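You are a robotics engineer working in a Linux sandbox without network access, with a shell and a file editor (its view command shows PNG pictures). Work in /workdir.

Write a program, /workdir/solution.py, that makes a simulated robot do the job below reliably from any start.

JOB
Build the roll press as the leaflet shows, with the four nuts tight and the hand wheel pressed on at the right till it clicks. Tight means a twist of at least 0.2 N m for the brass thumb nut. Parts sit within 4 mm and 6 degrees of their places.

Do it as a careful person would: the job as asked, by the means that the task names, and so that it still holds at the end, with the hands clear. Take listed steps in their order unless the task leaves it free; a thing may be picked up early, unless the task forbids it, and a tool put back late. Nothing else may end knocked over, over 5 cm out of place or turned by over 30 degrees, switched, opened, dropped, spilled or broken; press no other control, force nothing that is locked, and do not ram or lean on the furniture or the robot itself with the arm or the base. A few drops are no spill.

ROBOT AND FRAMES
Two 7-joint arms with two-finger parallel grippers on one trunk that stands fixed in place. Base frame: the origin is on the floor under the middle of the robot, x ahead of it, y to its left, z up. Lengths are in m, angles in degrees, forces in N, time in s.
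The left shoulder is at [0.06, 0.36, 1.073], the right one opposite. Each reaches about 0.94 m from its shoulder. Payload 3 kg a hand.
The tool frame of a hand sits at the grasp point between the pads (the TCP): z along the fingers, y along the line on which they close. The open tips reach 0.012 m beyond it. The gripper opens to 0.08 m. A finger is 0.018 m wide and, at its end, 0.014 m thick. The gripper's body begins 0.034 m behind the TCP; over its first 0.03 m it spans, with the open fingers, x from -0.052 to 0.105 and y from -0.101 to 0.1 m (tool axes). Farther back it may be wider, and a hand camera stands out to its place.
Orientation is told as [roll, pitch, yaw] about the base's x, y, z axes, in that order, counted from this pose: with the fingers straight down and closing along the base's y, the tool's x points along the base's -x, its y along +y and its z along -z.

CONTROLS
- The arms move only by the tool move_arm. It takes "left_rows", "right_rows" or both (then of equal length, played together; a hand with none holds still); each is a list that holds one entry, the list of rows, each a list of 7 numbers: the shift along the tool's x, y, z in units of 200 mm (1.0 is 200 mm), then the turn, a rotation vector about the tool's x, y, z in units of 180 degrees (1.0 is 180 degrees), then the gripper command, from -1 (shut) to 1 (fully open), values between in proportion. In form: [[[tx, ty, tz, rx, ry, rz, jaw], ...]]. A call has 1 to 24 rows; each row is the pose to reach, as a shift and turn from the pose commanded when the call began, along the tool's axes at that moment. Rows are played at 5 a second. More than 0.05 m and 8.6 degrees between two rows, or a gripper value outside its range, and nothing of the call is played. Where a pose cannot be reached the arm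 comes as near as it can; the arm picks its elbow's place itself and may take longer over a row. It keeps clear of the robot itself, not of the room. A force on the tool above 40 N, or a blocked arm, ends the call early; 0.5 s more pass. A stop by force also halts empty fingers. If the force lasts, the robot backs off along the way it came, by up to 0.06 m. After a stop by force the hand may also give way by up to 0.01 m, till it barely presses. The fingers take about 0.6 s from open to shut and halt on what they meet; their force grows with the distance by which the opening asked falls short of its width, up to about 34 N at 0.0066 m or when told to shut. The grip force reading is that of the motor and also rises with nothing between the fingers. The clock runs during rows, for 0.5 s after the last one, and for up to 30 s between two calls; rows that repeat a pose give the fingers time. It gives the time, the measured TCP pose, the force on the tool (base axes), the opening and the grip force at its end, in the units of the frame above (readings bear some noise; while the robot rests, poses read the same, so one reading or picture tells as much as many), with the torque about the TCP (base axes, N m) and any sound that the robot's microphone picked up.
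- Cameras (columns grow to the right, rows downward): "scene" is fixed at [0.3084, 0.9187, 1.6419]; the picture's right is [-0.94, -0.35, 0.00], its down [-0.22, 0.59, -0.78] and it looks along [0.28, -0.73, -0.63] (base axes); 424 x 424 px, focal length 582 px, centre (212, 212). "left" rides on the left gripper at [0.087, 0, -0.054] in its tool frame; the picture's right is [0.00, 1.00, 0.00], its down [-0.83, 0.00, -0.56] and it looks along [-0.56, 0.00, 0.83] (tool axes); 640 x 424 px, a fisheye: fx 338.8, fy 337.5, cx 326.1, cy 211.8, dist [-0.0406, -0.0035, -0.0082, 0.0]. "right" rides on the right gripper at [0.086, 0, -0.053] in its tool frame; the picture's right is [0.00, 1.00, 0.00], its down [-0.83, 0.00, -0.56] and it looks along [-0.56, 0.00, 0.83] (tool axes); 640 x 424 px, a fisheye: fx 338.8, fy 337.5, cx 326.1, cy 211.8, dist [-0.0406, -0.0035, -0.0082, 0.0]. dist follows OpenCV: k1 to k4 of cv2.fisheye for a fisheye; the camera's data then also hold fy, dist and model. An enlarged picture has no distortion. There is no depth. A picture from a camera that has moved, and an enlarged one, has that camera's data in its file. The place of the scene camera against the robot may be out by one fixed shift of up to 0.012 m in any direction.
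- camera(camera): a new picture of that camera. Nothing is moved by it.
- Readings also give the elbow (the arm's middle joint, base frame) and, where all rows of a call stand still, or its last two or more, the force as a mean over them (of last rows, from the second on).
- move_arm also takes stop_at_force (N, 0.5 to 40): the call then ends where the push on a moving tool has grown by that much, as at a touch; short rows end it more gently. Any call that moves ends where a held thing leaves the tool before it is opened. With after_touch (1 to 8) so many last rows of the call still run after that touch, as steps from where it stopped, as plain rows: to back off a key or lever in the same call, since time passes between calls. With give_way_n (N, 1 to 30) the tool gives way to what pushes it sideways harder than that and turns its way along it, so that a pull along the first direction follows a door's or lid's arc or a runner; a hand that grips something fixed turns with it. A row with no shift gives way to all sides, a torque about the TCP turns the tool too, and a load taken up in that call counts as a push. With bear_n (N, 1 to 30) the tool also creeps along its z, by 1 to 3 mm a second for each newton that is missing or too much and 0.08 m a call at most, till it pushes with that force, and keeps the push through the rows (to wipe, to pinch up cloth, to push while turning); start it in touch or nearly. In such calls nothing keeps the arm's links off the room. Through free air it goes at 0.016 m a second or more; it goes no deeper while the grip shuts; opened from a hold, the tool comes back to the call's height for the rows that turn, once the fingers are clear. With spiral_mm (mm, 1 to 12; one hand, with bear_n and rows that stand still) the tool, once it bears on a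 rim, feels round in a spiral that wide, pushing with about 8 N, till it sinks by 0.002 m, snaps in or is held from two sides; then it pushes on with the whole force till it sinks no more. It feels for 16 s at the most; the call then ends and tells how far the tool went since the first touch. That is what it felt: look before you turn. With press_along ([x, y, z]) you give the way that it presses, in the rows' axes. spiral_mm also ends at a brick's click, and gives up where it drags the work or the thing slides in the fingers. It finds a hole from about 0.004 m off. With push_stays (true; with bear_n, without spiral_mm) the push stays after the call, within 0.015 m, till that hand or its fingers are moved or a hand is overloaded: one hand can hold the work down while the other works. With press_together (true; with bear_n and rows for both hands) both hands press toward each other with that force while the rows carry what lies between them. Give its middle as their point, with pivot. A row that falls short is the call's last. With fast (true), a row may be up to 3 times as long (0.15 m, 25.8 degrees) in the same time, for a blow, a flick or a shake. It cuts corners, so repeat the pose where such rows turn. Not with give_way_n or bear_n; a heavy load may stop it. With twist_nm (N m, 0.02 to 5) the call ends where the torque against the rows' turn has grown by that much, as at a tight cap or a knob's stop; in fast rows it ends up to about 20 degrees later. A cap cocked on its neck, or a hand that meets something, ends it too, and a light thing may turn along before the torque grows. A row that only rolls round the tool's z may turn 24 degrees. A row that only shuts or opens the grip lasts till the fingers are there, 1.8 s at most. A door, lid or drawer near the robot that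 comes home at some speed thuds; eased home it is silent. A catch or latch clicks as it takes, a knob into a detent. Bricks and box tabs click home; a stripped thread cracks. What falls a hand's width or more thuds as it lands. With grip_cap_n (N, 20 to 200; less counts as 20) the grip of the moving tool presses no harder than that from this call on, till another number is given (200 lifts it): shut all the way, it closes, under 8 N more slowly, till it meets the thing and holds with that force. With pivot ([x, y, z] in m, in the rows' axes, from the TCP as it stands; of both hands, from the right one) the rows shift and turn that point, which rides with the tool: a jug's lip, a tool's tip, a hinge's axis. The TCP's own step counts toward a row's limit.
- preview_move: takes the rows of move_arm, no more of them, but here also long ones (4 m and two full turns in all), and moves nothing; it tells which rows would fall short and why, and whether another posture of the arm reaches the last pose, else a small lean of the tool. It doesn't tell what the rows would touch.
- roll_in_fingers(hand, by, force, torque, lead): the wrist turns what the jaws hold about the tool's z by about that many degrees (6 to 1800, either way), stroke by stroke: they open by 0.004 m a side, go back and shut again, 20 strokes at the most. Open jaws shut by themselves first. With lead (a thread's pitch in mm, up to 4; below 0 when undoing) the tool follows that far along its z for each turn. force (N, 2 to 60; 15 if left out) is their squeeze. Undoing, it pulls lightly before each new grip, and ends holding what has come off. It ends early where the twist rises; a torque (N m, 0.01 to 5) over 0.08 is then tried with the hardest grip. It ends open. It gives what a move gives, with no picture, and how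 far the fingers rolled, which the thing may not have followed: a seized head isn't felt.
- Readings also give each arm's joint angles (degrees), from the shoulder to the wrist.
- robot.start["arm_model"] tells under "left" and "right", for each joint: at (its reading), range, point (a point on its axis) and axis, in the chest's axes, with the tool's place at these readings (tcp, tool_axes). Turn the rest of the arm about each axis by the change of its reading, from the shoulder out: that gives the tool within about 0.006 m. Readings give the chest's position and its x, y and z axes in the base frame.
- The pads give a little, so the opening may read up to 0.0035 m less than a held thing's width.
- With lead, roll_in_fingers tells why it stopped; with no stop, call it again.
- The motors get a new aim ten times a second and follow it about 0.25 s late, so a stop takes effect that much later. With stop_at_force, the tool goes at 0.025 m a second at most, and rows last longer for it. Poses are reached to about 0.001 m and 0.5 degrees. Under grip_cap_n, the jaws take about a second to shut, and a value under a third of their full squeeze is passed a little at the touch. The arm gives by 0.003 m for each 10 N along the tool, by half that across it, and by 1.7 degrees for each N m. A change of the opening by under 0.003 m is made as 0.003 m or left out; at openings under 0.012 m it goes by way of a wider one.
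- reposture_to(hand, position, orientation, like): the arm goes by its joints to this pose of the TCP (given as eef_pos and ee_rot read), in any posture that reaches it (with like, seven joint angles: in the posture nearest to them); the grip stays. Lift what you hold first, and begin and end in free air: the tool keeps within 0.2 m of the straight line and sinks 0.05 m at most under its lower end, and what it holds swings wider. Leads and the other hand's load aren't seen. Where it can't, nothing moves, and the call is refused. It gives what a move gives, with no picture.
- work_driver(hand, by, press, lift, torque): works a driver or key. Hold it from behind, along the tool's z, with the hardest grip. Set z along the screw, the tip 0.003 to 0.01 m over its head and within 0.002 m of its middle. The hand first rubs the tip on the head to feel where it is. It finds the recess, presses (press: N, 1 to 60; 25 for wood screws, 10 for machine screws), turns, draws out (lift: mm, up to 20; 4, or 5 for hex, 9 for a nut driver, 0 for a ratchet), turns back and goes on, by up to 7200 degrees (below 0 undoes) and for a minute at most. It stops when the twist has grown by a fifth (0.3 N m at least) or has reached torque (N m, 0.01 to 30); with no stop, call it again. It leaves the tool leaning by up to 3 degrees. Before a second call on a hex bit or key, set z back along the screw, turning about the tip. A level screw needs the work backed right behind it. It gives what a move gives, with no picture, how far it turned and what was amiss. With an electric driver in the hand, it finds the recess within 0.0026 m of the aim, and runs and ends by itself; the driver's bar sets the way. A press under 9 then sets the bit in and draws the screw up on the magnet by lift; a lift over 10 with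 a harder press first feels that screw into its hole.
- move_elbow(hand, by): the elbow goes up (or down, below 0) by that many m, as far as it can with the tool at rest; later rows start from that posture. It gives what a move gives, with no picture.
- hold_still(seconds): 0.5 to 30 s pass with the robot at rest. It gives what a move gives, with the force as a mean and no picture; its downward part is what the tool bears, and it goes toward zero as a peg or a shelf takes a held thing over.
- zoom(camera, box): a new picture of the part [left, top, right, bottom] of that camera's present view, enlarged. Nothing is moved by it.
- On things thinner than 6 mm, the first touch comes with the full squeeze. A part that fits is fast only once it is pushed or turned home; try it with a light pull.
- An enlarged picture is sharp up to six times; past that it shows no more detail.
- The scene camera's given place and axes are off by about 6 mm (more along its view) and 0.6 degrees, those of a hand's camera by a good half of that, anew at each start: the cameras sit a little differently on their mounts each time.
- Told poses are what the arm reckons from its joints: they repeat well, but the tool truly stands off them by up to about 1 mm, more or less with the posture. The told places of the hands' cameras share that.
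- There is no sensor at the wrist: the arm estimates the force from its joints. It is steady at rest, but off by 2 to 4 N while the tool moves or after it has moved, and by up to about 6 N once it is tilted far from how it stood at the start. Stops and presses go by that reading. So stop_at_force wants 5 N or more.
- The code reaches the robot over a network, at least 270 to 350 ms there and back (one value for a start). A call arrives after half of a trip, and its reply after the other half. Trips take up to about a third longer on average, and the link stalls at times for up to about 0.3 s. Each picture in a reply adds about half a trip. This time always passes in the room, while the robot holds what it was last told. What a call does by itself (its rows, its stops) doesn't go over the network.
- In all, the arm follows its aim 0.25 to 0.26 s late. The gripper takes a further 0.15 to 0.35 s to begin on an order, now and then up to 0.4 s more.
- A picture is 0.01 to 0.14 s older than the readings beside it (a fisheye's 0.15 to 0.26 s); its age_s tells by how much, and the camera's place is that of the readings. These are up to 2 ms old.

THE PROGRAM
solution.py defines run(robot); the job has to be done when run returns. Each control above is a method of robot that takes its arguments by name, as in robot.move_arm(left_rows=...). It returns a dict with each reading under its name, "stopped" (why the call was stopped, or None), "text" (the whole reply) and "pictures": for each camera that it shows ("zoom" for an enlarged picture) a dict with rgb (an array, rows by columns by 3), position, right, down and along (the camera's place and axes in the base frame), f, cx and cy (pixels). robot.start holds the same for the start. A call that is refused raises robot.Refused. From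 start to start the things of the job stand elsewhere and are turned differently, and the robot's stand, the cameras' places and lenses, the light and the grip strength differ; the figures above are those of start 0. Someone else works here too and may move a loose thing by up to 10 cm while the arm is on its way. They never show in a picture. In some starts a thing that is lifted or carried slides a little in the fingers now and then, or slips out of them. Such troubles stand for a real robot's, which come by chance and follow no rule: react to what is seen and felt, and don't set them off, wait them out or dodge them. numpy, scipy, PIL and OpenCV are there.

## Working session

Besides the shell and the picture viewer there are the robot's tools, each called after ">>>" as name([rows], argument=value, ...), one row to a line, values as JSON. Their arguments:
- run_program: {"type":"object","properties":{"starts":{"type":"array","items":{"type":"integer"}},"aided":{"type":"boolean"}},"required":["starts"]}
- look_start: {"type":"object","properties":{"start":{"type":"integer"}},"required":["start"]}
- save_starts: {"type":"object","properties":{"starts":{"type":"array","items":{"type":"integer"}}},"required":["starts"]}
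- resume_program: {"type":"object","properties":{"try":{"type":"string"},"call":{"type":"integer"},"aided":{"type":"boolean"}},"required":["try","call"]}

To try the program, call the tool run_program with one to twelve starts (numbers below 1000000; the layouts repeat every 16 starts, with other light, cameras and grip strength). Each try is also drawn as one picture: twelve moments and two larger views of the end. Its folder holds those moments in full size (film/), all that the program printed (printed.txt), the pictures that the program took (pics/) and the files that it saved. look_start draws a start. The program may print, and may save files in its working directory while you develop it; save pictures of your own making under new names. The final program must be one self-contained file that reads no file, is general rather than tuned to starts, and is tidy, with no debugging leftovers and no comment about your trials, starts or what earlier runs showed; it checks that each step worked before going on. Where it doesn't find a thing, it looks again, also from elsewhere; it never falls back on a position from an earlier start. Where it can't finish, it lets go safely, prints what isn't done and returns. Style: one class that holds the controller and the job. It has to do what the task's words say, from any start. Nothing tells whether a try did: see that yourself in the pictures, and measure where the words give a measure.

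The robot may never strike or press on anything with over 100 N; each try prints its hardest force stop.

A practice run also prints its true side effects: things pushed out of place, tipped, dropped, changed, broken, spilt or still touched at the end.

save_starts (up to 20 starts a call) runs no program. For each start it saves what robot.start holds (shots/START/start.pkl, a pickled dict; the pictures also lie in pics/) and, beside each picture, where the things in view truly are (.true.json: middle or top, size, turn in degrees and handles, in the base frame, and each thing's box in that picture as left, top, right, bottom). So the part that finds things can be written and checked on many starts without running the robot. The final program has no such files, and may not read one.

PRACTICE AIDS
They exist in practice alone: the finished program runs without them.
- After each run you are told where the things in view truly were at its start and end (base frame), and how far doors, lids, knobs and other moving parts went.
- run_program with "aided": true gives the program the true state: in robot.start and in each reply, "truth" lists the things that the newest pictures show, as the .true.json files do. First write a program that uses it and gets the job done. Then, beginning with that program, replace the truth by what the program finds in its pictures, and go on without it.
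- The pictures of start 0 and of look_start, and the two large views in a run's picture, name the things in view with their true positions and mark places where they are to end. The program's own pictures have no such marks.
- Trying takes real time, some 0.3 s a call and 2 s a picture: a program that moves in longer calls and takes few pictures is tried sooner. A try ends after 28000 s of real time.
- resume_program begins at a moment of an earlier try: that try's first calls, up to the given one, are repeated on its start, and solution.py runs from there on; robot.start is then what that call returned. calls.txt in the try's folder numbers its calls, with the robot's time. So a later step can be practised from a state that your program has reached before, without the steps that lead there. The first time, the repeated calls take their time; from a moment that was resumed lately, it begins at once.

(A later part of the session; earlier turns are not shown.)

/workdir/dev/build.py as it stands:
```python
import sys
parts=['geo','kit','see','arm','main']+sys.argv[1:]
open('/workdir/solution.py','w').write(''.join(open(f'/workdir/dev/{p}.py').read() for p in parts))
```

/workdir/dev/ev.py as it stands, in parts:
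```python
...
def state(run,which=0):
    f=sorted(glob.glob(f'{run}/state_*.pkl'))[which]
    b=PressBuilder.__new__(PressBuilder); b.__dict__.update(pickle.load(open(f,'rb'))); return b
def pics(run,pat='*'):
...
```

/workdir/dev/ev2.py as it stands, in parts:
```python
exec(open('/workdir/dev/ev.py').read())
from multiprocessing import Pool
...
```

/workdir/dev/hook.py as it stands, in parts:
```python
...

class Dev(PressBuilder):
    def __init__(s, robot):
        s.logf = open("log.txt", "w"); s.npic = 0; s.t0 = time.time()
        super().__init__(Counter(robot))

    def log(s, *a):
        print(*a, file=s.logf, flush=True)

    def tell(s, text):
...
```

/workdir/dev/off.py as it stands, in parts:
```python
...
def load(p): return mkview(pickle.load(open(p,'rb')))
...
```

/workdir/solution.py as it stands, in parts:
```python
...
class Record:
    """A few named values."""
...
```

>>> run_program(starts=[0,2,5,7], aided=true)

```text
start 0: the program ran to its end; ended at 92 s after 36 calls; force stops 0; side effects: none; picture: runs/008_start0/film.png
truly, at the start (base frame, m): black saddle block middle [0.58, -0.038, 0.754], turned -174.0 degrees; black saddle block middle [0.789, 0.351, 0.754], turned 97.0 degrees; bronze middle block middle [0.886, 0.109, 0.757], turned -166.0 degrees; bronze middle block middle [0.657, 0.246, 0.757], turned -48.0 degrees; silver cap block middle [0.751, 0.082, 0.752], turned -76.0 degrees; silver cap block middle [0.652, -0.013, 0.752], turned -101.0 degrees; short steel roll middle [0.892, -0.384, 0.763], turned -179.0 degrees; long drive roll middle [0.826, -0.396, 0.763], turned -179.0 degrees; red die spring middle [0.701, -0.257, 0.752], turned -123.0 degrees; red die spring middle [0.748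, -0.549, 0.752], turned -86.0 degrees; red die spring middle [0.627, -0.429, 0.752], turned -12.0 degrees; red die spring middle [0.618, -0.199, 0.752], turned -87.0 degrees; brass thumb nut middle [0.623, -0.251, 0.748], turned -16.0 degrees; brass thumb nut middle [0.687, -0.385, 0.748], turned 25.0 degrees; brass thumb nut middle [0.584, -0.335, 0.748], turned 56.0 degrees; brass thumb nut middle [0.66, -0.487, 0.748], turned 118.0 degrees
truly, at the end (base frame, m): black saddle block middle [0.58, -0.038, 0.754], turned -174.0 degrees; black saddle block middle [0.789, 0.351, 0.754], turned 97.0 degrees; bronze middle block middle [0.886, 0.109, 0.757], turned -166.0 degrees; bronze middle block middle [0.657, 0.246, 0.757], turned -48.0 degrees; silver cap block middle [0.751, 0.082, 0.752], turned -76.0 degrees; silver cap block middle [0.652, -0.013, 0.752], turned -101.0 degrees; short steel roll middle [0.892, -0.384, 0.763], turned -179.0 degrees; long drive roll middle [0.826, -0.396, 0.763], turned -179.0 degrees; red die spring middle [0.701, -0.257, 0.752], turned -123.0 degrees; red die spring middle [0.748, -0.549, 0.752], turned -86.0 degrees; red die spring middle [0.627, -0.429, 0.752], turned -12.0 degrees; red die spring middle [0.618, -0.199, 0.752], turned -87.0 degrees; brass thumb nut middle [0.623, -0.251, 0.748], turned -16.0 degrees; brass thumb nut middle [0.687, -0.385, 0.748], turned 25.0 degrees; brass thumb nut middle [0.584, -0.335, 0.748], turned 56.0 degrees; brass thumb nut middle [0.66, -0.487, 0.748], turned 118.0 degrees
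error

start 2: the program ran to its end; ended at 92 s after 36 calls; force stops 0; side effects: none; picture: runs/008_start2/film.png
truly, at the start (base frame, m): black saddle block middle [0.727, 0.06, 0.754], turned 154.0 degrees; black saddle block middle [0.759, 0.258, 0.754], turned 1.0 degrees; bronze middle block middle [0.707, 0.29, 0.757], turned -180.0 degrees; bronze middle block middle [0.612, 0.368, 0.757], turned 27.0 degrees; silver cap block middle [0.659, -0.06, 0.752], turned 20.0 degrees; silver cap block middle [0.839, 0.203, 0.752], turned -169.0 degrees; short steel roll middle [0.908, -0.345, 0.763], turned -173.0 degrees; long drive roll middle [0.844, -0.364, 0.763], turned -173.0 degrees; red die spring middle [0.699, -0.594, 0.752], turned 161.0 degrees; red die spring middle [0.611, -0.452, 0.752], turned -141.0 degrees; red die spring middle [0.661, 0.007, 0.752], turned -18.0 degrees; red die spring middle [0.698, -0.224, 0.752], turned 168.0 degrees; brass thumb nut middle [0.655, -0.293, 0.748], turned -151.0 degrees; brass thumb nut middle [0.601, -0.245, 0.748], turned -154.0 degrees; brass thumb nut middle [0.741, -0.425, 0.748], turned 15.0 degrees; brass thumb nut middle [0.631, -0.401, 0.748], turned 82.0 degrees
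truly, at the end (base frame, m): black saddle block middle [0.727, 0.06, 0.754], turned 154.0 degrees; black saddle block middle [0.759, 0.258, 0.754], turned 1.0 degrees; bronze middle block middle [0.707, 0.29, 0.757], turned -180.0 degrees; bronze middle block middle [0.612, 0.368, 0.757], turned 27.0 degrees; silver cap block middle [0.659, -0.06, 0.752], turned 20.0 degrees; silver cap block middle [0.839, 0.203, 0.752], turned -169.0 degrees; short steel roll middle [0.908, -0.345, 0.763], turned -173.0 degrees; long drive roll middle [0.844, -0.364, 0.763], turned -173.0 degrees; red die spring middle [0.699, -0.594, 0.752], turned 161.0 degrees; red die spring middle [0.611, -0.452, 0.752], turned -141.0 degrees; red die spring middle [0.661, 0.007, 0.752], turned -18.0 degrees; red die spring middle [0.698, -0.224, 0.752], turned 168.0 degrees; brass thumb nut middle [0.655, -0.293, 0.748], turned -151.0 degrees; brass thumb nut middle [0.601, -0.245, 0.748], turned -154.0 degrees; brass thumb nut middle [0.741, -0.425, 0.748], turned 15.0 degrees; brass thumb nut middle [0.631, -0.401, 0.748], turned 82.0 degrees
error

start 5: the program ran to its end; ended at 90 s after 35 calls; force stops 0; side effects: none; picture: runs/008_start5/film.png
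truly, at the start (base frame, m): black saddle block middle [0.758, 0.489, 0.754], turned -126.0 degrees; black saddle block middle [0.832, 0.24, 0.754], turned -25.0 degrees; bronze middle block middle [0.763, 0.299, 0.757], turned -174.0 degrees; bronze middle block middle [0.857, 0.394, 0.757], turned -111.0 degrees; silver cap block middle [0.611, -0.004, 0.752], turned -114.0 degrees; silver cap block middle [0.64, 0.314, 0.752], turned -135.0 degrees; short steel roll middle [0.811, -0.21, 0.763], turned -162.0 degrees; long drive roll middle [0.752, -0.242, 0.763], turned -162.0 degrees; red die spring middle [0.748, -0.367, 0.752], turned 119.0 degrees; red die spring middle [0.796, -0.482, 0.752], turned -146.0 degrees; red die spring middle [0.691, 0.086, 0.752], turned -4.0 degrees; red die spring middle [0.628, -0.151, 0.752], turned 57.0 degrees; brass thumb nut middle [0.596, -0.063, 0.748], turned 43.0 degrees; brass thumb nut middle [0.657, -0.334, 0.748], turned -29.0 degrees; brass thumb nut middle [0.681, -0.394, 0.748], turned -79.0 degrees; brass thumb nut middle [0.579, -0.336, 0.748], turned -25.0 degrees
truly, at the end (base frame, m): black saddle block middle [0.758, 0.489, 0.754], turned -126.0 degrees; black saddle block middle [0.832, 0.24, 0.754], turned -25.0 degrees; bronze middle block middle [0.763, 0.299, 0.757], turned -174.0 degrees; bronze middle block middle [0.857, 0.394, 0.757], turned -111.0 degrees; silver cap block middle [0.611, -0.004, 0.752], turned -114.0 degrees; silver cap block middle [0.64, 0.314, 0.752], turned -135.0 degrees; short steel roll middle [0.811, -0.21, 0.763], turned -162.0 degrees; long drive roll middle [0.752, -0.242, 0.763], turned -162.0 degrees; red die spring middle [0.748, -0.367, 0.752], turned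 119.0 degrees; red die spring middle [0.796, -0.482, 0.752], turned -146.0 degrees; red die spring middle [0.691, 0.086, 0.752], turned -4.0 degrees; red die spring middle [0.628, -0.151, 0.752], turned 57.0 degrees; brass thumb nut middle [0.596, -0.063, 0.748], turned 43.0 degrees; brass thumb nut middle [0.657, -0.334, 0.748], turned -29.0 degrees; brass thumb nut middle [0.681, -0.394, 0.748], turned -79.0 degrees; brass thumb nut middle [0.579, -0.336, 0.748], turned -25.0 degrees
error

start 7: the program ran to its end; ended at 89 s after 35 calls; force stops 0; side effects: none; picture: runs/008_start7/film.png
truly, at the start (base frame, m): black saddle block middle [0.718, 0.451, 0.754], turned 159.0 degrees; black saddle block middle [0.699, 0.658, 0.754], turned 40.0 degrees; bronze middle block middle [0.633, 0.482, 0.757], turned -98.0 degrees; bronze middle block middle [0.848, 0.426, 0.757], turned -55.0 degrees; silver cap block middle [0.627, 0.668, 0.752], turned -11.0 degrees; silver cap block middle [0.668, 0.262, 0.752], turned 27.0 degrees; short steel roll middle [0.842, -0.077, 0.763], turned -144.0 degrees; long drive roll middle [0.796, -0.125, 0.763], turned -144.0 degrees; red die spring middle [0.735, 0.031, 0.752], turned 108.0 degrees; red die spring middle [0.693, 0.067, 0.752], turned -47.0 degrees; red die spring middle [0.65, 0.112, 0.752], turned 70.0 degrees; red die spring middle [0.706, -0.242, 0.752], turned 145.0 degrees; brass thumb nut middle [0.685, -0.014, 0.748], turned 44.0 degrees; brass thumb nut middle [0.604, -0.023, 0.748], turned 136.0 degrees; brass thumb nut middle [0.593, -0.115, 0.748], turned -101.0 degrees; brass thumb nut middle [0.597, -0.277, 0.748], turned -144.0 degrees
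truly, at the end (base frame, m): black saddle block middle [0.718, 0.451, 0.754], turned 159.0 degrees; black saddle block middle [0.699, 0.658, 0.754], turned 40.0 degrees; bronze middle block middle [0.633, 0.482, 0.757], turned -98.0 degrees; bronze middle block middle [0.848, 0.426, 0.757], turned -55.0 degrees; silver cap block middle [0.627, 0.668, 0.752], turned -11.0 degrees; silver cap block middle [0.668, 0.262, 0.752], turned 27.0 degrees; short steel roll middle [0.842, -0.077, 0.763], turned -144.0 degrees; long drive roll middle [0.796, -0.125, 0.763], turned -144.0 degrees; red die spring middle [0.735, 0.031, 0.752], turned 108.0 degrees; red die spring middle [0.693, 0.067, 0.752], turned -47.0 degrees; red die spring middle [0.65, 0.112, 0.752], turned 70.0 degrees; red die spring middle [0.706, -0.242, 0.752], turned 145.0 degrees; brass thumb nut middle [0.685, -0.014, 0.748], turned 44.0 degrees; brass thumb nut middle [0.604, -0.023, 0.748], turned 136.0 degrees; brass thumb nut middle [0.593, -0.115, 0.748], turned -101.0 degrees; brass thumb nut middle [0.597, -0.277, 0.748], turned -144.0 degrees
error
```

```bash
cd /workdir && tail -n 14 runs/008_start0/log.txt | cut -c1-260
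```

```text
    ~~~~~~~~~~~~^^^^^^^^^
  File "solution.py", line 1530, in do_step
    done = self.persist(self.fit_one, name, goals)
  File "solution.py", line 1507, in persist
    return action(*arguments)
  File "solution.py", line 1642, in fit_one
    s.log(f"== {name} #{s.robot.n} t{s.read['t']} real{time.time()-s.t0:.0f}"); s.snapshot(name[:4])
                                                                                ~~~~~~~~~~^^^^^^^^^^
  File "solution.py", line 1639, in snapshot
    pickle.dump(d, open(f"state_{s.robot.n:04d}_{tag}.pkl", "wb"))
    ~~~~~~~~~~~^^^^^^^^^^^^^^^^^^^^^^^^^^^^^^^^^^^^^^^^^^^^^^^^^^^
_pickle.PicklingError: Can't pickle <class '<run_path>.Record'>: import of module '<run_path>' failed

END t91.2 real113
```

```bash
cd /workdir && python3 - <<'EOF'
s=open('dev/hook.py').read()
s=s.replace('''class Dev(PressBuilder):''','''import types, io


class Pick(pickle.Pickler):
    def reducer_override(s, o):
        return (types.SimpleNamespace, (), o.__dict__) if type(o).__name__ == "Record" else NotImplemented


def back(o, memo):
    if isinstance(o, types.SimpleNamespace):
        if id(o) not in memo:
            memo[id(o)] = r = Record(); r.__dict__.update({k: back(v, memo) for k, v in o.__dict__.items()})
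        return memo[id(o)]
    if isinstance(o, (list, tuple)): return type(o)(back(v, memo) for v in o)
    if isinstance(o, dict): return {k: back(v, memo) for k, v in o.items()}
    return o


class Dev(PressBuilder):''')
s=s.replace('''pickle.dump(d, open(f"state_{s.robot.n:04d}_{tag}.pkl", "wb"))''','''Pick(open(f"state_{s.robot.n:04d}_{tag}.pkl", "wb")).dump(d)''')
open('dev/hook.py','w').write(s)
s=open('dev/ev.py').read()
s=s.replace("b.__dict__.update(pickle.load(open(f,'rb'))); return b","b.__dict__.update(back(pickle.load(open(f,'rb')),{})); return b")
s+='''
def back(o, memo):
    if isinstance(o, SimpleNamespace):
        if id(o) not in memo:
            memo[id(o)] = r = Record(); r.__dict__.update({k: back(v, memo) for k, v in o.__dict__.items()})
        return memo[id(o)]
    if isinstance(o, (list, tuple)): return type(o)(back(v, memo) for v in o)
    if isinstance(o, dict): return {k: back(v, memo) for k, v in o.items()}
    return o
'''
open('dev/ev.py','w').write(s)
EOF
python3 dev/build.py hook r_full && cat > /tmp/t.py <<'EOF'
import runpy,os
os.chdir('/tmp')
g=runpy.run_path('/workdir/solution.py')
R=g['Record']
g['Pick'](open('/tmp/x.pkl','wb')).dump({'a':[R(x=1,y=R(z=2))]})
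import pickle; print(g['back'](pickle.load(open('/tmp/x.pkl','rb')),{})['a'][0].y.z)
EOF
python3 /tmp/t.py; cat runs/008_start0/log.txt | cut -c1-220 | head -60
```

```text
2
  #1 t3.2 r travel<park 599.8 -700.3 1029.6 -20 -0 0 e[-0.2 -0.3 -0.4] 0.2 F[0.4 0.9 0.2] w80.1 q[-19  18 -14 101   5  62 -16]  
  #2 t8.1 l travel<survey_views 739.9 500.0 1079.9 -90 20 -0 e[-0.1  0.  -0.1] 0.1 F[-2.  -0.1 -0.4] w80.1 q[ -3  24  -4  85 -20  69 -90]  
  #3 pic 1 survey_views
  #4 t12.4 l travel<survey_views 740.2 149.7 1080.3 -90 20 -0 e[ 0.2 -0.3  0.3] 0.1 F[-0.5 -0.1  0.1] w80.1 q[ 20  37   4  63 -21  88 -64]  
  #5 pic 2 survey_views
  #6 t18.0 l travel<park 600.0 700.4 1030.0 20 -0 0 e[0.  0.4 0. ] 0.3 F[-0.6  0.2 -0.3] w80.1 q[-14  19 -20 101   7  62 -17]  
  #7 t23.6 r travel<survey_views 740.4 -439.7 1080.8 90 -20 0 e[0.4 0.3 0.8] 0.3 F[-0.8 -1.9 -0.3] w80.1 q[ -4  24   3  85 -22  72 -84]  
  #8 pic 3 survey_views
  #9 t27.9 r travel<survey_views 732.8 -93.2 1077.6 90 -20 0 e[-0.29  0.26 -0.35] 0.2 F[-0.8 -0.5 -0.9] w80.1 q[ 21  43  10  54 -24  94 -60]  
  #10 pic 4 survey_views
  #11 t33.9 r travel<calibrate 737.2 -117.6 980.2 0 0 -0 e[0.2 0.4 0.2] 0.3 F[0.  0.9 1.4] w80.1 q[18 35  3 81 -2 64 20]  
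  #12 pic 5 calibrate
  #13 t38.1 r travel<calibrate 717.1 -58.5 990.1 -55 0 -0 e[ 0.1 -0.5  0.1] 0.1 F[-0.5  1.4 -0.4] w80.1 q[29 36 -5 79  3 66 78]  
  #14 pic 6 calibrate
  #15 t43.1 r travel<calibrate 686.8 -87.9 990.3 10 -0 -25 e[-0.2  0.1  0.3] 0.2 F[0.9 0.2 0.5] w80.1 q[ 27  20  -3 112 -20  27  31]  
  #16 pic 7 calibrate
  #17 t48.7 r travel<calibrate 757.0 -197.7 1009.7 90 25 -10 e[-0.   0.3 -0.3] 0.3 F[1.7 1.8 1.6] w80.1 q[-17  30  31  97  12  44 -89]  
  #18 pic 8 calibrate
  #19 t52.1 r travel<calibrate 757.1 -158.0 989.9 90 0 0 e[ 0.1 -0.  -0.1] 0.1 F[0.3 1.3 0.9] w80.1 q[  2  38  19  78 -12  67 -68]  
  #20 pic 9 calibrate
  #21 t55.8 r travel<calibrate 706.6 -138.1 1009.9 100 -15 -30 e[-0.4 -0.1 -0.1] 0.2 F[-0.5 -0.4  0.8] w80.1 q[ 14  19   9 109 -48  38 -44]  
  #22 pic 10 calibrate
cal right guess [777. -88. 790.] base [ 780.04 -101.22  781.1 ] -0.13 fix [ 2.32  0.4  -8.29] [-0.17 -0.16 -0.16]
  #23 t62.5 r travel<park 600.0 -700.2 1030.8 -20 -0 0 e[ 0.  -0.2  0.8] 0.3 F[0.2 1.4 0.2] w80.1 q[-20  18 -14 101   5  61 -15]  
  #24 t68.2 l travel<calibrate 722.7 -59.4 968.8 0 -0 0 e[1.08 0.14 0.54] 0.3 F[-1.6  1.3  0.4] w80.1 q[31 54  2 51 -2 75 33]  
  #25 t69.3 l travel<calibrate 722.5 -59.6 968.4 0 -0 0 e[ 0.88 -0.06  0.14] 0.3 F[-1.7  1.2  0.2] w80.1 q[31 54  2 51 -2 75 33]  
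  #26 pic 11 calibrate
  #27 t73.5 l travel<calibrate 688.2 -107.0 975.4 55 -0 -0 e[-0.06  0.57 -0.16] 0.2 F[-0.1  0.2  1.3] w80.1 q[39 53 -6 52  5 75 90]  
  #28 pic 12 calibrate
  #29 t78.4 l travel<calibrate 689.8 -101.4 981.6 -10 -0 -25 e[-0.24 -0.18  0.5 ] 0.2 F[0.1 0.6 0.5] w80.1 q[ 42  38  -4  83 -19  41  41]  
  #30 pic 13 calibrate
  #31 t84.0 l travel<calibrate 759.6 8.9 1001.2 -90 -25 -10 e[-0.44  0.12  0.1 ] 0.2 F[0.8 0.9 0.4] w80.1 q[ -1  42  32  82  -2  42 -68]  
  #32 pic 14 calibrate
  #33 t87.4 l travel<calibrate 742.6 -21.8 978.4 -90 -0 0 e[-0.16 -0.24  0.14] 0.2 F[-0.9  1.3  1.4] w80.1 q[ 19  54  20  51 -16  77 -55]  
  #34 pic 15 calibrate
  #35 t91.2 l travel<calibrate 710.5 -51.4 1001.2 -100 15 -30 e[ 0.46 -0.18  0.1 ] 0.1 F[-1.   0.5  0.9] w80.1 q[ 31  38   9  80 -44  55 -39]  
  #36 pic 16 calibrate
cal left guess [ 780.04 -101.22  781.1 ] base [ 780.48 -100.55  780.14] -0.01 fix [ 1.59 -1.58  2.09] [-0.07  0.03  0.1 ]
  saw[1.2s] sadd/0(789,352,8) s0.94 f0.95 | n 0 -> 1
  saw[3.3s] midd/0(657,245,42) s0.92 f0.90; midd/0(885,110,105) s0.86 f0.86; sadd/0(580,-38,96) s0.86 f0.89; sadd/0(789,350,7) s0.82 f0.91; cap/0(750,83,14) s0.90 f0.71; cap/0(652,-12,169) s0.88 f0.59; whee/0(657,137,0) 
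  saw[1.9s] long/0(826,-386,1) s0.73 f0.35; shor/0(892,-386,1) s0.55 f0.35; spri/0(702,-258,0) s0.94 f0.98; nut/0(624,-252,0) s0.86 f0.91; spri/0(748,-550,-0) s0.95 f0.99; spri/0(627,-430,0) s0.91 f0.96; nut/0(584,-336,0
  saw[1.4s] sadd/0(581,-39,96) s0.85 f0.89; cap/0(752,81,14) s0.81 f0.67; cap/0(653,-14,169) s0.78 f0.72; spri/0(701,-258,0) s1.00 f0.92; spri/0(618,-200,0) s0.96 f0.96; nut/0(623,-251,0) s0.75 f0.82 | n 16 -> 17
== saddle #36 t91.2 real113
Traceback (most recent call last):
  File "solution.py", line 1656, in run
    d.build()
    ~~~~~~~^^
  File "solution.py", line 1540, in build
    self.do_step(left[0])
    ~~~~~~~~~~~~^^^^^^^^^
  File "solution.py", line 1530, in do_step
    done = self.persist(self.fit_one, name, goals)
  File "solution.py", line 1507, in persist
    return action(*arguments)
  File "solution.py", line 1642, in fit_one
    s.log(f"== {name} #{s.robot.n} t{s.read['t']} real{time.time()-s.t0:.0f}"); s.snapshot(name[:4])
                                                                                ~~~~~~~~~~^^^^^^^^^^
  File "solution.py", line 1639, in snapshot
    pickle.dump(d, open(f"state_{s.robot.n:04d}_{tag}.pkl", "wb"))
    ~~~~~~~~~~~^^^^^^^^^^^^^^^^^^^^^^^^^^^^^^^^^^^^^^^^^^^^^^^^^^^
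```

>>> run_program(starts=[0,2,5], aided=true)

```text
start 0: the program ran to its end; ended at 1462 s after 334 calls; force stops 0; side effects: none; picture: runs/009_start0/film.png
truly, at the start (base frame, m): black saddle block middle [0.58, -0.038, 0.754], turned -174.0 degrees; black saddle block middle [0.789, 0.351, 0.754], turned 97.0 degrees; bronze middle block middle [0.886, 0.109, 0.757], turned -166.0 degrees; bronze middle block middle [0.657, 0.246, 0.757], turned -48.0 degrees; silver cap block middle [0.751, 0.082, 0.752], turned -76.0 degrees; silver cap block middle [0.652, -0.013, 0.752], turned -101.0 degrees; short steel roll middle [0.892, -0.384, 0.763], turned -179.0 degrees; long drive roll middle [0.826, -0.396, 0.763], turned -179.0 degrees; red die spring middle [0.701, -0.257, 0.752], turned -123.0 degrees; red die spring middle [0.748, -0.549, 0.752], turned -86.0 degrees; red die spring middle [0.627, -0.429, 0.752], turned -12.0 degrees; red die spring middle [0.618, -0.199, 0.752], turned -87.0 degrees; brass thumb nut middle [0.623, -0.251, 0.748], turned -16.0 degrees; brass thumb nut middle [0.687, -0.385, 0.748], turned 25.0 degrees; brass thumb nut middle [0.584, -0.335, 0.748], turned 56.0 degrees; brass thumb nut middle [0.66, -0.487, 0.748], turned 118.0 degrees
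truly, at the end (base frame, m): black saddle block middle [0.779, -0.152, 0.794], turned 90.0 degrees; black saddle block middle [0.779, -0.048, 0.794], turned -90.0 degrees; bronze middle block middle [0.779, -0.152, 0.825], turned -90.0 degrees; bronze middle block middle [0.779, -0.049, 0.825], turned 90.0 degrees; silver cap block middle [0.779, -0.049, 0.855], turned -90.0 degrees; silver cap block middle [0.78, -0.152, 0.855], turned -90.0 degrees; short steel roll middle [0.779, -0.1, 0.807], turned -180.0 degrees; long drive roll middle [0.779, -0.11, 0.842], turned -180.0 degrees; red die spring middle [0.752, -0.152, 0.88], turned -124.0 degrees; red die spring middle [0.806, -0.152, 0.88], turned -9.0 degrees; red die spring middle [0.806, -0.049, 0.88], turned 96.0 degrees; red die spring middle [0.752, -0.049, 0.88], turned -74.0 degrees; brass thumb nut middle [0.753, -0.048, 0.9], turned -29.0 degrees; brass thumb nut middle [0.807, -0.152, 0.9], turned 14.0 degrees; brass thumb nut middle [0.807, -0.048, 0.9], turned -49.0 degrees; brass thumb nut middle [0.753, -0.152, 0.9], turned 87.0 degrees

start 2: the program ran to its end; ended at 1399 s after 304 calls; force stops 0; side effects: none; picture: runs/009_start2/film.png
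truly, at the start (base frame, m): black saddle block middle [0.727, 0.06, 0.754], turned 154.0 degrees; black saddle block middle [0.759, 0.258, 0.754], turned 1.0 degrees; bronze middle block middle [0.707, 0.29, 0.757], turned -180.0 degrees; bronze middle block middle [0.612, 0.368, 0.757], turned 27.0 degrees; silver cap block middle [0.659, -0.06, 0.752], turned 20.0 degrees; silver cap block middle [0.839, 0.203, 0.752], turned -169.0 degrees; short steel roll middle [0.908, -0.345, 0.763], turned -173.0 degrees; long drive roll middle [0.844, -0.364, 0.763], turned -173.0 degrees; red die spring middle [0.699, -0.594, 0.752], turned 161.0 degrees; red die spring middle [0.611, -0.452, 0.752], turned -141.0 degrees; red die spring middle [0.661, 0.007, 0.752], turned -18.0 degrees; red die spring middle [0.698, -0.224, 0.752], turned 168.0 degrees; brass thumb nut middle [0.655, -0.293, 0.748], turned -151.0 degrees; brass thumb nut middle [0.601, -0.245, 0.748], turned -154.0 degrees; brass thumb nut middle [0.741, -0.425, 0.748], turned 15.0 degrees; brass thumb nut middle [0.631, -0.401, 0.748], turned 82.0 degrees
truly, at the end (base frame, m): black saddle block middle [0.78, -0.151, 0.794], turned 90.0 degrees; black saddle block middle [0.78, -0.049, 0.794], turned -90.0 degrees; bronze middle block middle [0.78, -0.151, 0.825], turned 90.0 degrees; bronze middle block middle [0.78, -0.048, 0.825], turned -90.0 degrees; silver cap block middle [0.779, -0.048, 0.855], turned 90.0 degrees; silver cap block middle [0.78, -0.152, 0.855], turned -90.0 degrees; short steel roll middle [0.779, -0.099, 0.807], turned 180.0 degrees; long drive roll middle [0.78, -0.109, 0.842], turned -180.0 degrees; red die spring middle [0.806, -0.152, 0.88], turned -125.0 degrees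; red die spring middle [0.806, -0.048, 0.88], turned -37.0 degrees; red die spring middle [0.752, -0.048, 0.88], turned -36.0 degrees; red die spring middle [0.753, -0.152, 0.88], turned 171.0 degrees; brass thumb nut middle [0.753, -0.152, 0.9], turned -164.0 degrees; brass thumb nut middle [0.807, -0.048, 0.9], turned -77.0 degrees; brass thumb nut middle [0.807, -0.152, 0.9], turned 6.0 degrees; brass thumb nut middle [0.753, -0.048, 0.9], turned 135.0 degrees

start 5: the program ran to its end; ended at 329 s after 117 calls; force stops 0; side effects: rp lower is still touched; picture: runs/009_start5/film.png
truly, at the start (base frame, m): black saddle block middle [0.758, 0.489, 0.754], turned -126.0 degrees; black saddle block middle [0.832, 0.24, 0.754], turned -25.0 degrees; bronze middle block middle [0.763, 0.299, 0.757], turned -174.0 degrees; bronze middle block middle [0.857, 0.394, 0.757], turned -111.0 degrees; silver cap block middle [0.611, -0.004, 0.752], turned -114.0 degrees; silver cap block middle [0.64, 0.314, 0.752], turned -135.0 degrees; short steel roll middle [0.811, -0.21, 0.763], turned -162.0 degrees; long drive roll middle [0.752, -0.242, 0.763], turned -162.0 degrees; red die spring middle [0.748, -0.367, 0.752], turned 119.0 degrees; red die spring middle [0.796, -0.482, 0.752], turned -146.0 degrees; red die spring middle [0.691, 0.086, 0.752], turned -4.0 degrees; red die spring middle [0.628, -0.151, 0.752], turned 57.0 degrees; brass thumb nut middle [0.596, -0.063, 0.748], turned 43.0 degrees; brass thumb nut middle [0.657, -0.334, 0.748], turned -29.0 degrees; brass thumb nut middle [0.681, -0.394, 0.748], turned -79.0 degrees; brass thumb nut middle [0.579, -0.336, 0.748], turned -25.0 degrees
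truly, at the end (base frame, m): black saddle block middle [0.78, 0.051, 0.794], turned -90.0 degrees; black saddle block middle [0.78, -0.052, 0.794], turned -90.0 degrees; bronze middle block middle [0.763, 0.299, 0.757], turned -174.0 degrees; bronze middle block middle [0.857, 0.394, 0.757], turned -111.0 degrees; silver cap block middle [0.611, -0.004, 0.752], turned -114.0 degrees; silver cap block middle [0.64, 0.314, 0.752], turned -135.0 degrees; short steel roll middle [0.78, 0.001, 0.943], turned 0.0 degrees; long drive roll middle [0.752, -0.242, 0.763], turned -162.0 degrees; red die spring middle [0.748, -0.367, 0.752], turned 119.0 degrees; red die spring middle [0.796, -0.482, 0.752], turned -146.0 degrees; red die spring middle [0.691, 0.086, 0.752], turned -4.0 degrees; red die spring middle [0.628, -0.151, 0.752], turned 57.0 degrees; brass thumb nut middle [0.596, -0.063, 0.748], turned 43.0 degrees; brass thumb nut middle [0.657, -0.334, 0.748], turned -29.0 degrees; brass thumb nut middle [0.681, -0.394, 0.748], turned -79.0 degrees; brass thumb nut middle [0.579, -0.336, 0.748], turned -25.0 degrees
error
```

```bash
cd /workdir; grep -n -E "^==|!!|END|plan|hold|seen" runs/009_start0/log.txt | cut -c1-170 | awk 'BEGIN{ORS=""} /==/{print "\n"} {sub(/^[0-9]+: */,""); print $0 " | "}' | cut -c1-420
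```

```text
== saddle #36 t91.2 real107 | plan[0.9s] saddle right c26 w20 pick 580.6 -40.0 760.7 96 0 -0 -> press 779.9 -152.9 911.2 -0 0 -0 | plan[0.8s] saddle right c20 w20 pick 580.1 -39.6 760.7 96 0 -0 -> press 779.9 -152.9 911.2 -0 0 -0 | #45 pic 18 check_hold | hold saddle [-1.55 -0.97  1.26] [-0.07 -0.48 -0.06] | seen saddle 1.0 [ 0.37 -0.05 -2.2 ] | 
== saddle #50 t136.5 real169 | plan[0.3s] saddle left c48 w20 pick 789.6 349.8 760.7 7 -2 15 -> press 780.6 -48.9 910.3 -180 -0 -15 | plan[0.2s] saddle left c44 w20 pick 789.6 350.9 760.7 7 -2 15 -> press 780.6 -48.9 910.3 -180 -0 -15 | #60 pic 21 check_hold | hold saddle [-0.85 -0.33  1.99] [-0.    0.44  0.19] | seen saddle 0.99 [ 0.3   0.57 -1.02] | 
== short roll #68 t176.8 real240 | plan[4.1s] short roll right c52 w34 pick 890.7 -385.7 765.7 92 0 -16 -> press 779.9 -101.2 810.7 90 0 -0 | plan[2.6s] short roll right c45 w34 pick 891.2 -385.8 765.7 91 0 -16 -> press 779.9 -101.2 810.7 90 0 -0 | #78 pic 24 check_hold | hold short roll [ 0.12 -0.92  2.67] [0.04 2.08 0.17] | seen short roll 0.9 [-0.73  0.35 -1.66] | 
== middle #83 t224.7 real303 | plan[0.6s] middle left c33 w20 pick 657.8 245.1 767.7 42 -10 11 -> press 780.6 -48.9 917.3 -180 -0 -15 | plan[0.5s] middle left c31 w20 pick 594.5 280.3 767.7 29 -7 13 -> press 780.6 -48.9 917.3 -180 -0 -15 | plan[0.5s] middle left c29 w20 pick 593.8 281.1 767.7 29 -7 13 -> press 780.6 -48.9 917.3 -180 -0 -15 | #95 pic 28 check_hold | hold middle [-2.06 -0.4   2.46] [-0.03 -2.    0.01] 
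== middle #106 t274.7 real407 | plan[7.0s] middle left c109 w20 pick 884.7 109.0 767.7 -52 -27 -22 -> press 780.2 -152.3 917.3 -0 -0 -35 | plan[6.2s] middle left c121 w20 pick 885.3 108.5 767.7 107 -36 -18 -> press 780.2 -152.3 917.3 -180 -0 -40 | plan[6.0s] middle left c130 w20 pick 886.5 108.9 770.7 119 -32 -25 -> press 780.2 -152.3 920.3 -180 -0 -40 | #122 pic 33 check_hold | hold middle [-2.72 -0.53  3.02] [ 0.07
== long roll #130 t350.2 real544 | plan[0.1s] long roll right c16 w34 pick 825.9 -386.3 765.7 91 0 -0 -> press 779.9 -101.2 845.7 90 0 -0 | plan[0.1s] long roll right c10 w34 pick 826.2 -386.6 765.7 90 0 -0 -> press 779.9 -101.2 845.7 90 0 -0 | #140 pic 36 check_hold | hold long roll [-1.79 -0.92  0.71] [ 0.03 -0.75 -0.13] | seen long roll 0.92 [-0.44 -0.95 -1.49] | 
== cap #145 t387.2 real587 | plan[0.5s] cap right c12 w20 pick 652.0 -14.4 757.7 -12 0 -0 -> press 779.9 -152.9 908.2 -0 0 -0 | plan[0.4s] cap right c7 w20 pick 652.2 -13.7 757.7 -11 0 -0 -> press 779.9 -152.9 908.2 -0 0 -0 | #153 pic 39 check_hold | hold cap [-0.21 -0.94  0.33] [ 0.01  0.02 -0.11] | seen cap 0.98 [ 0.22  0.35 -1.73] | 
== cap #158 t415.3 real637 | plan[0.4s] cap left c35 w20 pick 750.9 82.4 757.7 14 4 -15 -> press 780.6 -48.9 907.3 -0 -0 -15 | plan[0.4s] cap left c31 w20 pick 749.8 81.5 757.7 14 4 -15 -> press 780.6 -48.9 907.3 -0 -0 -15 | #167 pic 42 check_hold | hold cap [-2.29 -0.42  1.16] [ 0.01 -0.47  0.09] | seen cap 0.99 [ 0.06 -0.04 -1.45] | 
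== spring #172 t447.3 real689 | plan[0.6s] spring right c4 w18 pick 748.2 -550.5 758.7 -15 0 -0 -> press 806.9 -153.0 909.2 60 0 -0 | plan[0.5s] spring right c1 w18 pick 747.7 -550.4 758.7 -15 0 -0 -> press 806.9 -153.0 909.2 60 0 -0 | #181 pic 45 check_hold | hold spring [-0.96 -0.79  0.8 ] [ 0.03  0.2  -0.  ] | seen spring 0.98 [-0.09  0.32 -2.5 ] | 
== spring #186 t478.1 real728 | plan[0.4s] spring right c2 w18 pick 700.8 -258.4 758.7 60 0 -0 -> press 752.9 -152.9 909.2 60 0 -0 | plan[0.5s] spring right c0 w18 pick 700.6 -258.7 758.7 60 0 -0 -> press 752.9 -152.9 909.2 60 0 -0 | #194 pic 48 check_hold | hold spring [-1.87 -0.86  0.5 ] [ 0.03 -0.01  0.  ] | seen spring 0.99 [-0.22  0.58 -2.43] | 
== spring #199 t501.9 real771 | plan[0.3s] spring right c6 w18 pick 618.3 -200.9 758.7 60 -4 2 -> press 752.9 -49.5 909.2 75 -5 1 | plan[0.3s] spring right c4 w18 pick 618.0 -200.0 758.7 60 -4 2 -> press 752.9 -49.5 909.2 75 -5 1 | #207 pic 51 check_hold | hold spring [-1.62 -0.88  0.96] [ 0.05 -0.26  0.  ] | seen spring 1.0 [-0.22  0.17 -2.35] | 
== spring #212 t525.5 real821 | plan[0.1s] spring right c14 w18 pick 627.3 -430.1 758.7 60 -9 5 -> press 806.9 -49.6 909.2 165 -3 -10 | plan[0.1s] spring right c10 w18 pick 626.9 -430.0 758.7 60 -9 5 -> press 806.9 -49.6 909.2 165 -3 -10 | #220 pic 54 check_hold | hold spring [-1.6  -0.77  0.44] [0.   0.98 0.  ] | seen spring 1.0 [-0.9  -0.39 -2.01] | 
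== nut #225 t552.9 real868 | plan[0.4s] nut right c6 w26 pick 687.7 -386.0 755.2 45 0 -0 -> press 806.9 -153.0 915.7 60 0 -0 | plan[0.4s] nut right c0 w26 pick 687.1 -385.9 755.2 45 0 -0 -> press 806.9 -153.0 915.7 60 0 -0 | #233 pic 57 check_hold | hold nut [-2.39 -0.9   1.07] [-0.01  0.25  0.  ] | seen nut 0.98 [ 0.16  0.13 -1.28] | 
== tighten #238 t579.0 real904 | seen nut 0.94 [ 0.07 -0.14 -1.64] | 
== nut #245 t755.5 real1424 | plan[0.3s] nut right c6 w26 pick 659.7 -488.5 755.2 60 0 -0 -> press 752.9 -152.9 915.7 60 0 -0 | plan[0.3s] nut right c2 w26 pick 659.9 -488.9 755.2 60 0 -0 -> press 752.9 -152.9 915.7 60 0 -0 | #253 pic 61 check_hold | hold nut [-1.82 -0.96  1.51] [ 0.04  0.06 -0.  ] | seen nut 0.93 [ 0.1  -0.13 -1.15] | 
== tighten #258 t780.2 real1461 | seen nut 0.97 [-0.3  -0.49 -1.52] | 
== nut #265 t995.1 real2042 | plan[0.2s] nut right c15 w26 pick 622.7 -251.7 755.2 60 0 -0 -> press 752.9 -49.5 915.7 75 0 -0 | plan[0.2s] nut right c9 w26 pick 622.6 -252.2 755.2 60 0 -0 -> press 752.9 -49.5 915.7 75 0 -0 | #274 pic 65 check_hold | hold nut [-2.11 -0.85  1.21] [0.   0.23 0.  ] | seen nut 0.97 [-0.09  0.21 -1.28] | 
== tighten #279 t1022.7 real2095 | seen nut 0.96 [-0.33  0.21 -1.76] | 
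== nut #286 t1198.1 real2572 | plan[0.1s] nut right c20 w26 pick 583.8 -336.1 758.2 135 7 7 -> press 806.9 -49.6 918.7 60 9 -5 | plan[0.1s] nut right c16 w26 pick 583.8 -336.1 758.2 135 7 7 -> press 806.9 -49.6 918.7 60 9 -5 | #294 pic 69 check_hold | hold nut [-1.6  -0.85  0.98] [ 0.02  0.01 -0.  ] | seen nut 0.98 [-0.22  0.54 -1.06] | 
== tighten #299 t1223.4 real2608 | seen nut 0.99 [-0.16  0.4  -1.45] | 
== wheel #306 t1408.4 real3049 | plan[0.1s] wheel right c41 w51 pick 657.7 136.0 765.7 60 4 -2 -> press 779.9 -196.2 843.7 -62 86 -4 | plan[0.2s] wheel right c38 w51 pick 656.5 135.7 765.7 60 4 -2 -> press 779.9 -196.2 843.7 -62 86 -4 | #315 pic 73 check_hold | hold wheel [-0.14 -0.83  0.96] [ 0.08  0.09 -0.01] | seen wheel 0.98 [-0.84  0.76 -1.68] | END t1461.4 real3149 | 
```

View /workdir/runs/009_start0/film.png

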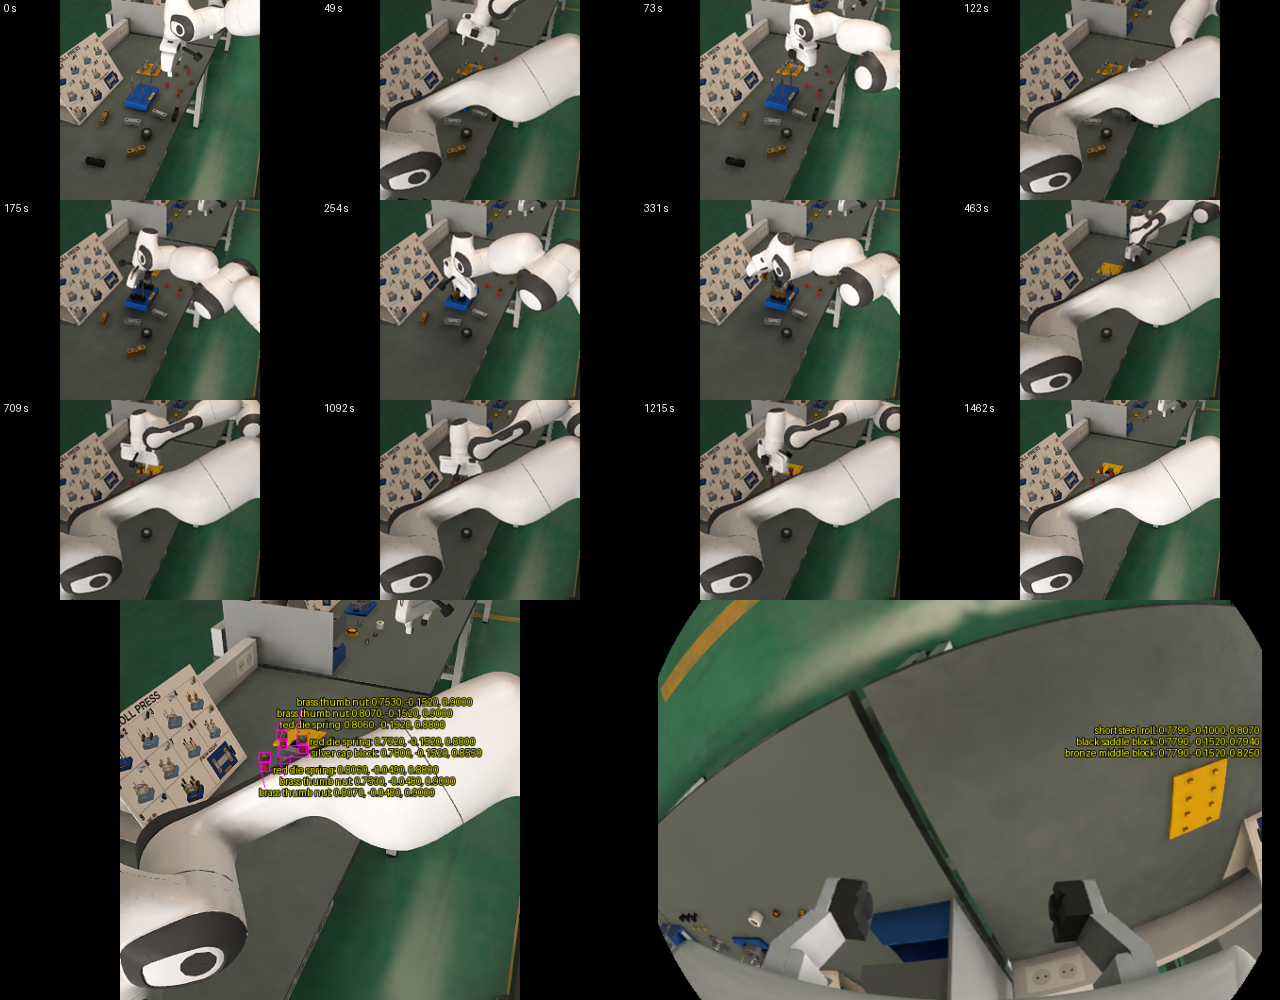

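```bash
cd /workdir && sed -n '/== wheel/,$p' runs/009_start0/log.txt | cut -c1-330; echo; sed -n '/== wheel/,$p' runs/009_start2/log.txt | grep -v -E "approach|saw|pic" | cut -c1-330; ls runs/009_start0 | grep -v pkl; tail -n 3 runs/009_start0/printed.txt
```

```text
== wheel #306 t1408.4 real3049
 plan[0.1s] wheel right c41 w51 pick 657.7 136.0 765.7 60 4 -2 -> press 779.9 -196.2 843.7 -62 86 -4
  #307 t1412.7 r travel<approach 655.0 131.3 829.7 60 4 -3 e[ 0.16  0.26 -0.8 ] 0.2 F[1.1 0.3 2.2] w67.8 q[ 32  56  11  70 -10  50 -17]  
  #308 pic 72 approach
  saw[0.7s] whee/0(657,136,0) s0.95 f0.88 | n 1 -> 1
 plan[0.2s] wheel right c38 w51 pick 656.5 135.7 765.7 60 4 -2 -> press 779.9 -196.2 843.7 -62 86 -4
  #309 t1415.5 r pick_up<fit_one 654.2 133.0 804.5 60 4 -3 e[-0.65  0.23 -0.09] 0.4 F[ 0.9 -0.7  0.5] w67.8 q[ 32  59  11  69 -10  49 -16]  
  #310 t1417.9 r pick_up<fit_one 656.9 135.7 766.2 60 4 -3 e[ 0.36 -0.02  0.46] 0.3 F[1.3 0.3 1.5] w67.8 q[ 33  64  10  65 -10  47 -17]  
  #311 t1420.3 r set_jaws<pick_up 656.8 135.3 766.0 60 5 -3 e[ 0.15 -0.41  0.12] 0.3 F[ 0.9 -0.2  1.1] w50.6 q[ 32  64  11  65 -10  47 -17]  
  #312 t1421.6 r pick_up<fit_one 656.4 134.9 790.3 61 4 -2 e[-0.29 -0.69 -0.62] 0.2 F[ 0.6 -0.4  1.3] w50.6 q[ 32  61  11  67 -10  48 -17]  
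  #313 t1427.5 r travel<put_on 749.5 -137.3 971.0 -31 65 -3 e[0.45 0.41 0.27] 0.4 F[4.2 2.5 2.5] w50.6 q[-20  42  33  92  55  56   1]  
  #314 t1430.5 r travel<put_on 779.1 -228.5 843.9 -63 85 -4 e[-0.76  0.24  0.21] 0.3 F[4.8 2.8 2.2] w50.6 q[-25  69  30  72  60  75  19]  
  #315 pic 73 check_hold
  hold wheel [-0.14 -0.83  0.96] [ 0.08  0.09 -0.01]
  #316 t1432.2 r feel_in<put_on 780.9 -220.3 843.7 -63 85 -4 e[ 0.42 -0.62 -0.6 ] 0.2 F[5.2 2.3 2.4] w50.6 q[-24  69  30  71  60  74  19]  
  #317 t1433.9 r feel_in<put_on 780.3 -210.6 844.2 -63 85 -4 e[ -0.19 -14.92  -0.1 ] 0.2 F[4.8 3.3 2.5] w50.6 q[-24  69  30  72  60  73  19] stopped in row 1 (right hand): the force on the tool changed by as much as was asked; the commanded pose now l {'stopped in row 1 (right hand)': "the force on the tool changed by as much as
  #318 t1435.0 r feel_in<put_on 781.0 -214.8 844.0 -63 85 -4 e[ 0.7  0.8 -0.2] 0.1 F[4.6 3.1 2.7] w50.6 q[-24  69  30  72  60  74  19]  
  #319 t1436.1 r feel_in<put_on 780.6 -215.7 846.4 -63 85 -4 e[ 0.12 -0.1   0.5 ] 0.2 F[4.5 3.  2.7] w50.6 q[-24  69  30  72  60  74  19]  
  #320 t1437.7 r feel_in<put_on 780.8 -211.4 845.9 -63 85 -4 e[  0.31 -15.72   0.  ] 0.2 F[4.5 0.  2.4] w50.6 q[-24  69  30  72  60  73  19] stopped in row 1 (right hand): the force on the tool changed by as much as was asked; the commanded pose now l {'stopped in row 1 (right hand)': "the force on the tool changed by as much as
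  #321 t1438.7 r feel_in<put_on 780.3 -215.7 845.9 -63 85 -4 e[-0.5  0.7  0. ] 0.1 F[4.5 2.7 2.6] w50.6 q[-24  69  30  72  60  74  19]  
  #322 t1439.8 r feel_in<put_on 780.9 -216.5 842.3 -62 86 -4 e[ 0.42 -0.1  -0.4 ] 0.6 F[4.7 2.5 3.2] w50.6 q[-24  70  30  71  60  74  18]  
  #323 t1441.4 r feel_in<put_on 780.1 -209.6 842.5 -62 86 -4 e[ -0.39 -13.92  -0.2 ] 0.5 F[4.6 1.7 2.1] w50.6 q[-24  69  30  72  61  73  18] stopped in row 1 (right hand): the force on the tool changed by as much as was asked; the commanded pose now l {'stopped in row 1 (right hand)': "the force on the tool changed by as much as
  #324 t1442.5 r feel_in<put_on 780.4 -214.5 842.3 -62 86 -4 e[ 0.3  0.1 -0.2] 0.0 F[4.8 2.5 1.9] w50.6 q[-24  70  30  71  60  74  18]  
  #325 t1443.5 r feel_in<put_on 782.0 -214.4 845.7 -62 85 -3 e[0.12 0.2  0.6 ] 0.5 F[5.2 1.8 1.8] w50.6 q[-23  69  30  71  60  74  19]  
  #326 t1445.0 r feel_in<put_on 782.5 -211.2 845.5 -62 85 -4 e[  0.61 -15.52   0.4 ] 0.3 F[5.7 0.7 2.3] w50.6 q[-23  69  30  71  60  74  19] stopped in row 1 (right hand): the force on the tool changed by as much as was asked; the commanded pose now l {'stopped in row 1 (right hand)': "the force on the tool changed by as much as
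  #327 t1446.1 r feel_in<put_on 782.1 -215.5 845.3 -62 85 -3 e[-0.4  0.7 -0.2] 0.1 F[6.2 2.6 2.1] w50.6 q[-24  69  30  71  60  74  19]  
  #328 t1447.1 r feel_in<put_on 779.4 -216.6 843.2 -62 85 -4 e[ 0.32 -0.4  -0.3 ] 0.4 F[6.1 2.4 2.3] w50.6 q[-24  69  30  72  60  74  19]  
  #329 t1449.0 r feel_in<put_on 778.7 -196.7 842.9 -63 86 -4 e[-0.39 -1.02 -0.6 ] 0.3 F[ 7.5 -0.5 -0.5] w50.6 q[-23  69  31  73  61  72  18]  
  #330 t1451.2 r press_home<put_on 779.3 -195.5 842.8 -63 85 -4 e[  0.32 -11.51  -0.52] 0.2 F[  1.1 -17.2   1.4] w50.6 q[-23  69  31  72  61  72  18]  {'heard': 'snap'}
  #331 t1453.9 r set_jaws<let_go 779.1 -195.5 842.7 -62 85 -4 e[ 0.03 -8.06 -0.46] 0.2 F[5.9 1.3 3.2] w67.5 q[-23  69  31  72  61  72  18]  
  #332 t1455.8 r let_go<put_on 779.0 -232.7 843.4 -63 86 -4 e[-0.06  7.16  0.38] 0.4 F[6.  2.5 2.9] w67.5 q[-25  69  30  72  60  75  18]  
  #333 pic 74 confirm
  seen wheel 0.98 [-0.84  0.76 -1.68]
  #334 t1461.4 r travel<park 599.5 -696.3 1019.9 -20 0 0 e[-0.5   3.7  -0.85] 0.3 F[ 1.4 -0.4  0.1] w67.5 q[-34  18   2 102   0  60 -12]  
END t1461.4 real3149

== wheel #288 t1361.6 real2869
  #295 t1379.8 r travel<put_on 771.6 -211.1 948.4 42 86 0 e[-0.69 -0.64  0.32] 0.1 F[2.9 4.9 1.4] w50.6 q[-42  71  59  82  35  63 -69]  
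  #296 t1381.9 r travel<put_on 778.9 -226.8 842.9 45 90 -0 e[-0.45  0.28 -0.49] 0.2 F[3.  4.6 2.1] w50.6 q[-38  85  55  68  32  70 -77]  
  hold wheel [-0.92  0.11  0.97] [-0.06 -0.24  0.  ]
  #298 t1383.6 r feel_in<put_on 778.4 -218.3 842.9 45 90 0 e[-0.36 -0.25  0.23] 0.4 F[2.8 3.8 1.1] w50.6 q[-37  85  55  68  33  69 -77]  
  #299 t1385.4 r feel_in<put_on 778.9 -195.0 841.9 45 90 0 e[ 0.2  -0.95 -0.77] 0.1 F[ 1.7  2.5 -1. ] w50.6 q[-35  85  55  69  33  67 -77]  
  #300 t1387.5 r press_home<put_on 779.4 -193.6 841.5 45 90 0 e[  0.67 -11.26  -0.94] 0.1 F[ -2.5 -14.3  -0.4] w50.6 q[-35  85  56  69  33  67 -77]  {'heard': 'snap'}
  #301 t1390.2 r set_jaws<let_go 779.4 -193.6 841.3 45 90 0 e[ 0.47 -7.88 -0.86] 0.1 F[2.1 4.6 2.6] w67.7 q[-35  85  55  68  33  67 -77]  
  #302 t1392.1 r let_go<put_on 778.5 -231.6 843.2 45 90 0 e[-0.69  6.48  1.3 ] 0.1 F[3.1 5.2 1.7] w67.7 q[-38  84  54  68  32  71 -77]  
  seen wheel 0.97 [-0.11  1.39 -1.5 ]
  #304 t1398.3 r travel<park 599.2 -695.9 1021.2 -20 -0 -0 e[-0.8   4.1   0.68] 0.2 F[0.2 1.5 0.4] w67.7 q[-49  18  20 103  -7  60  -7]  
END t1398.3 real2934
calls.txt
film
film.png
log.txt
pics
printed.txt
solution.py
```

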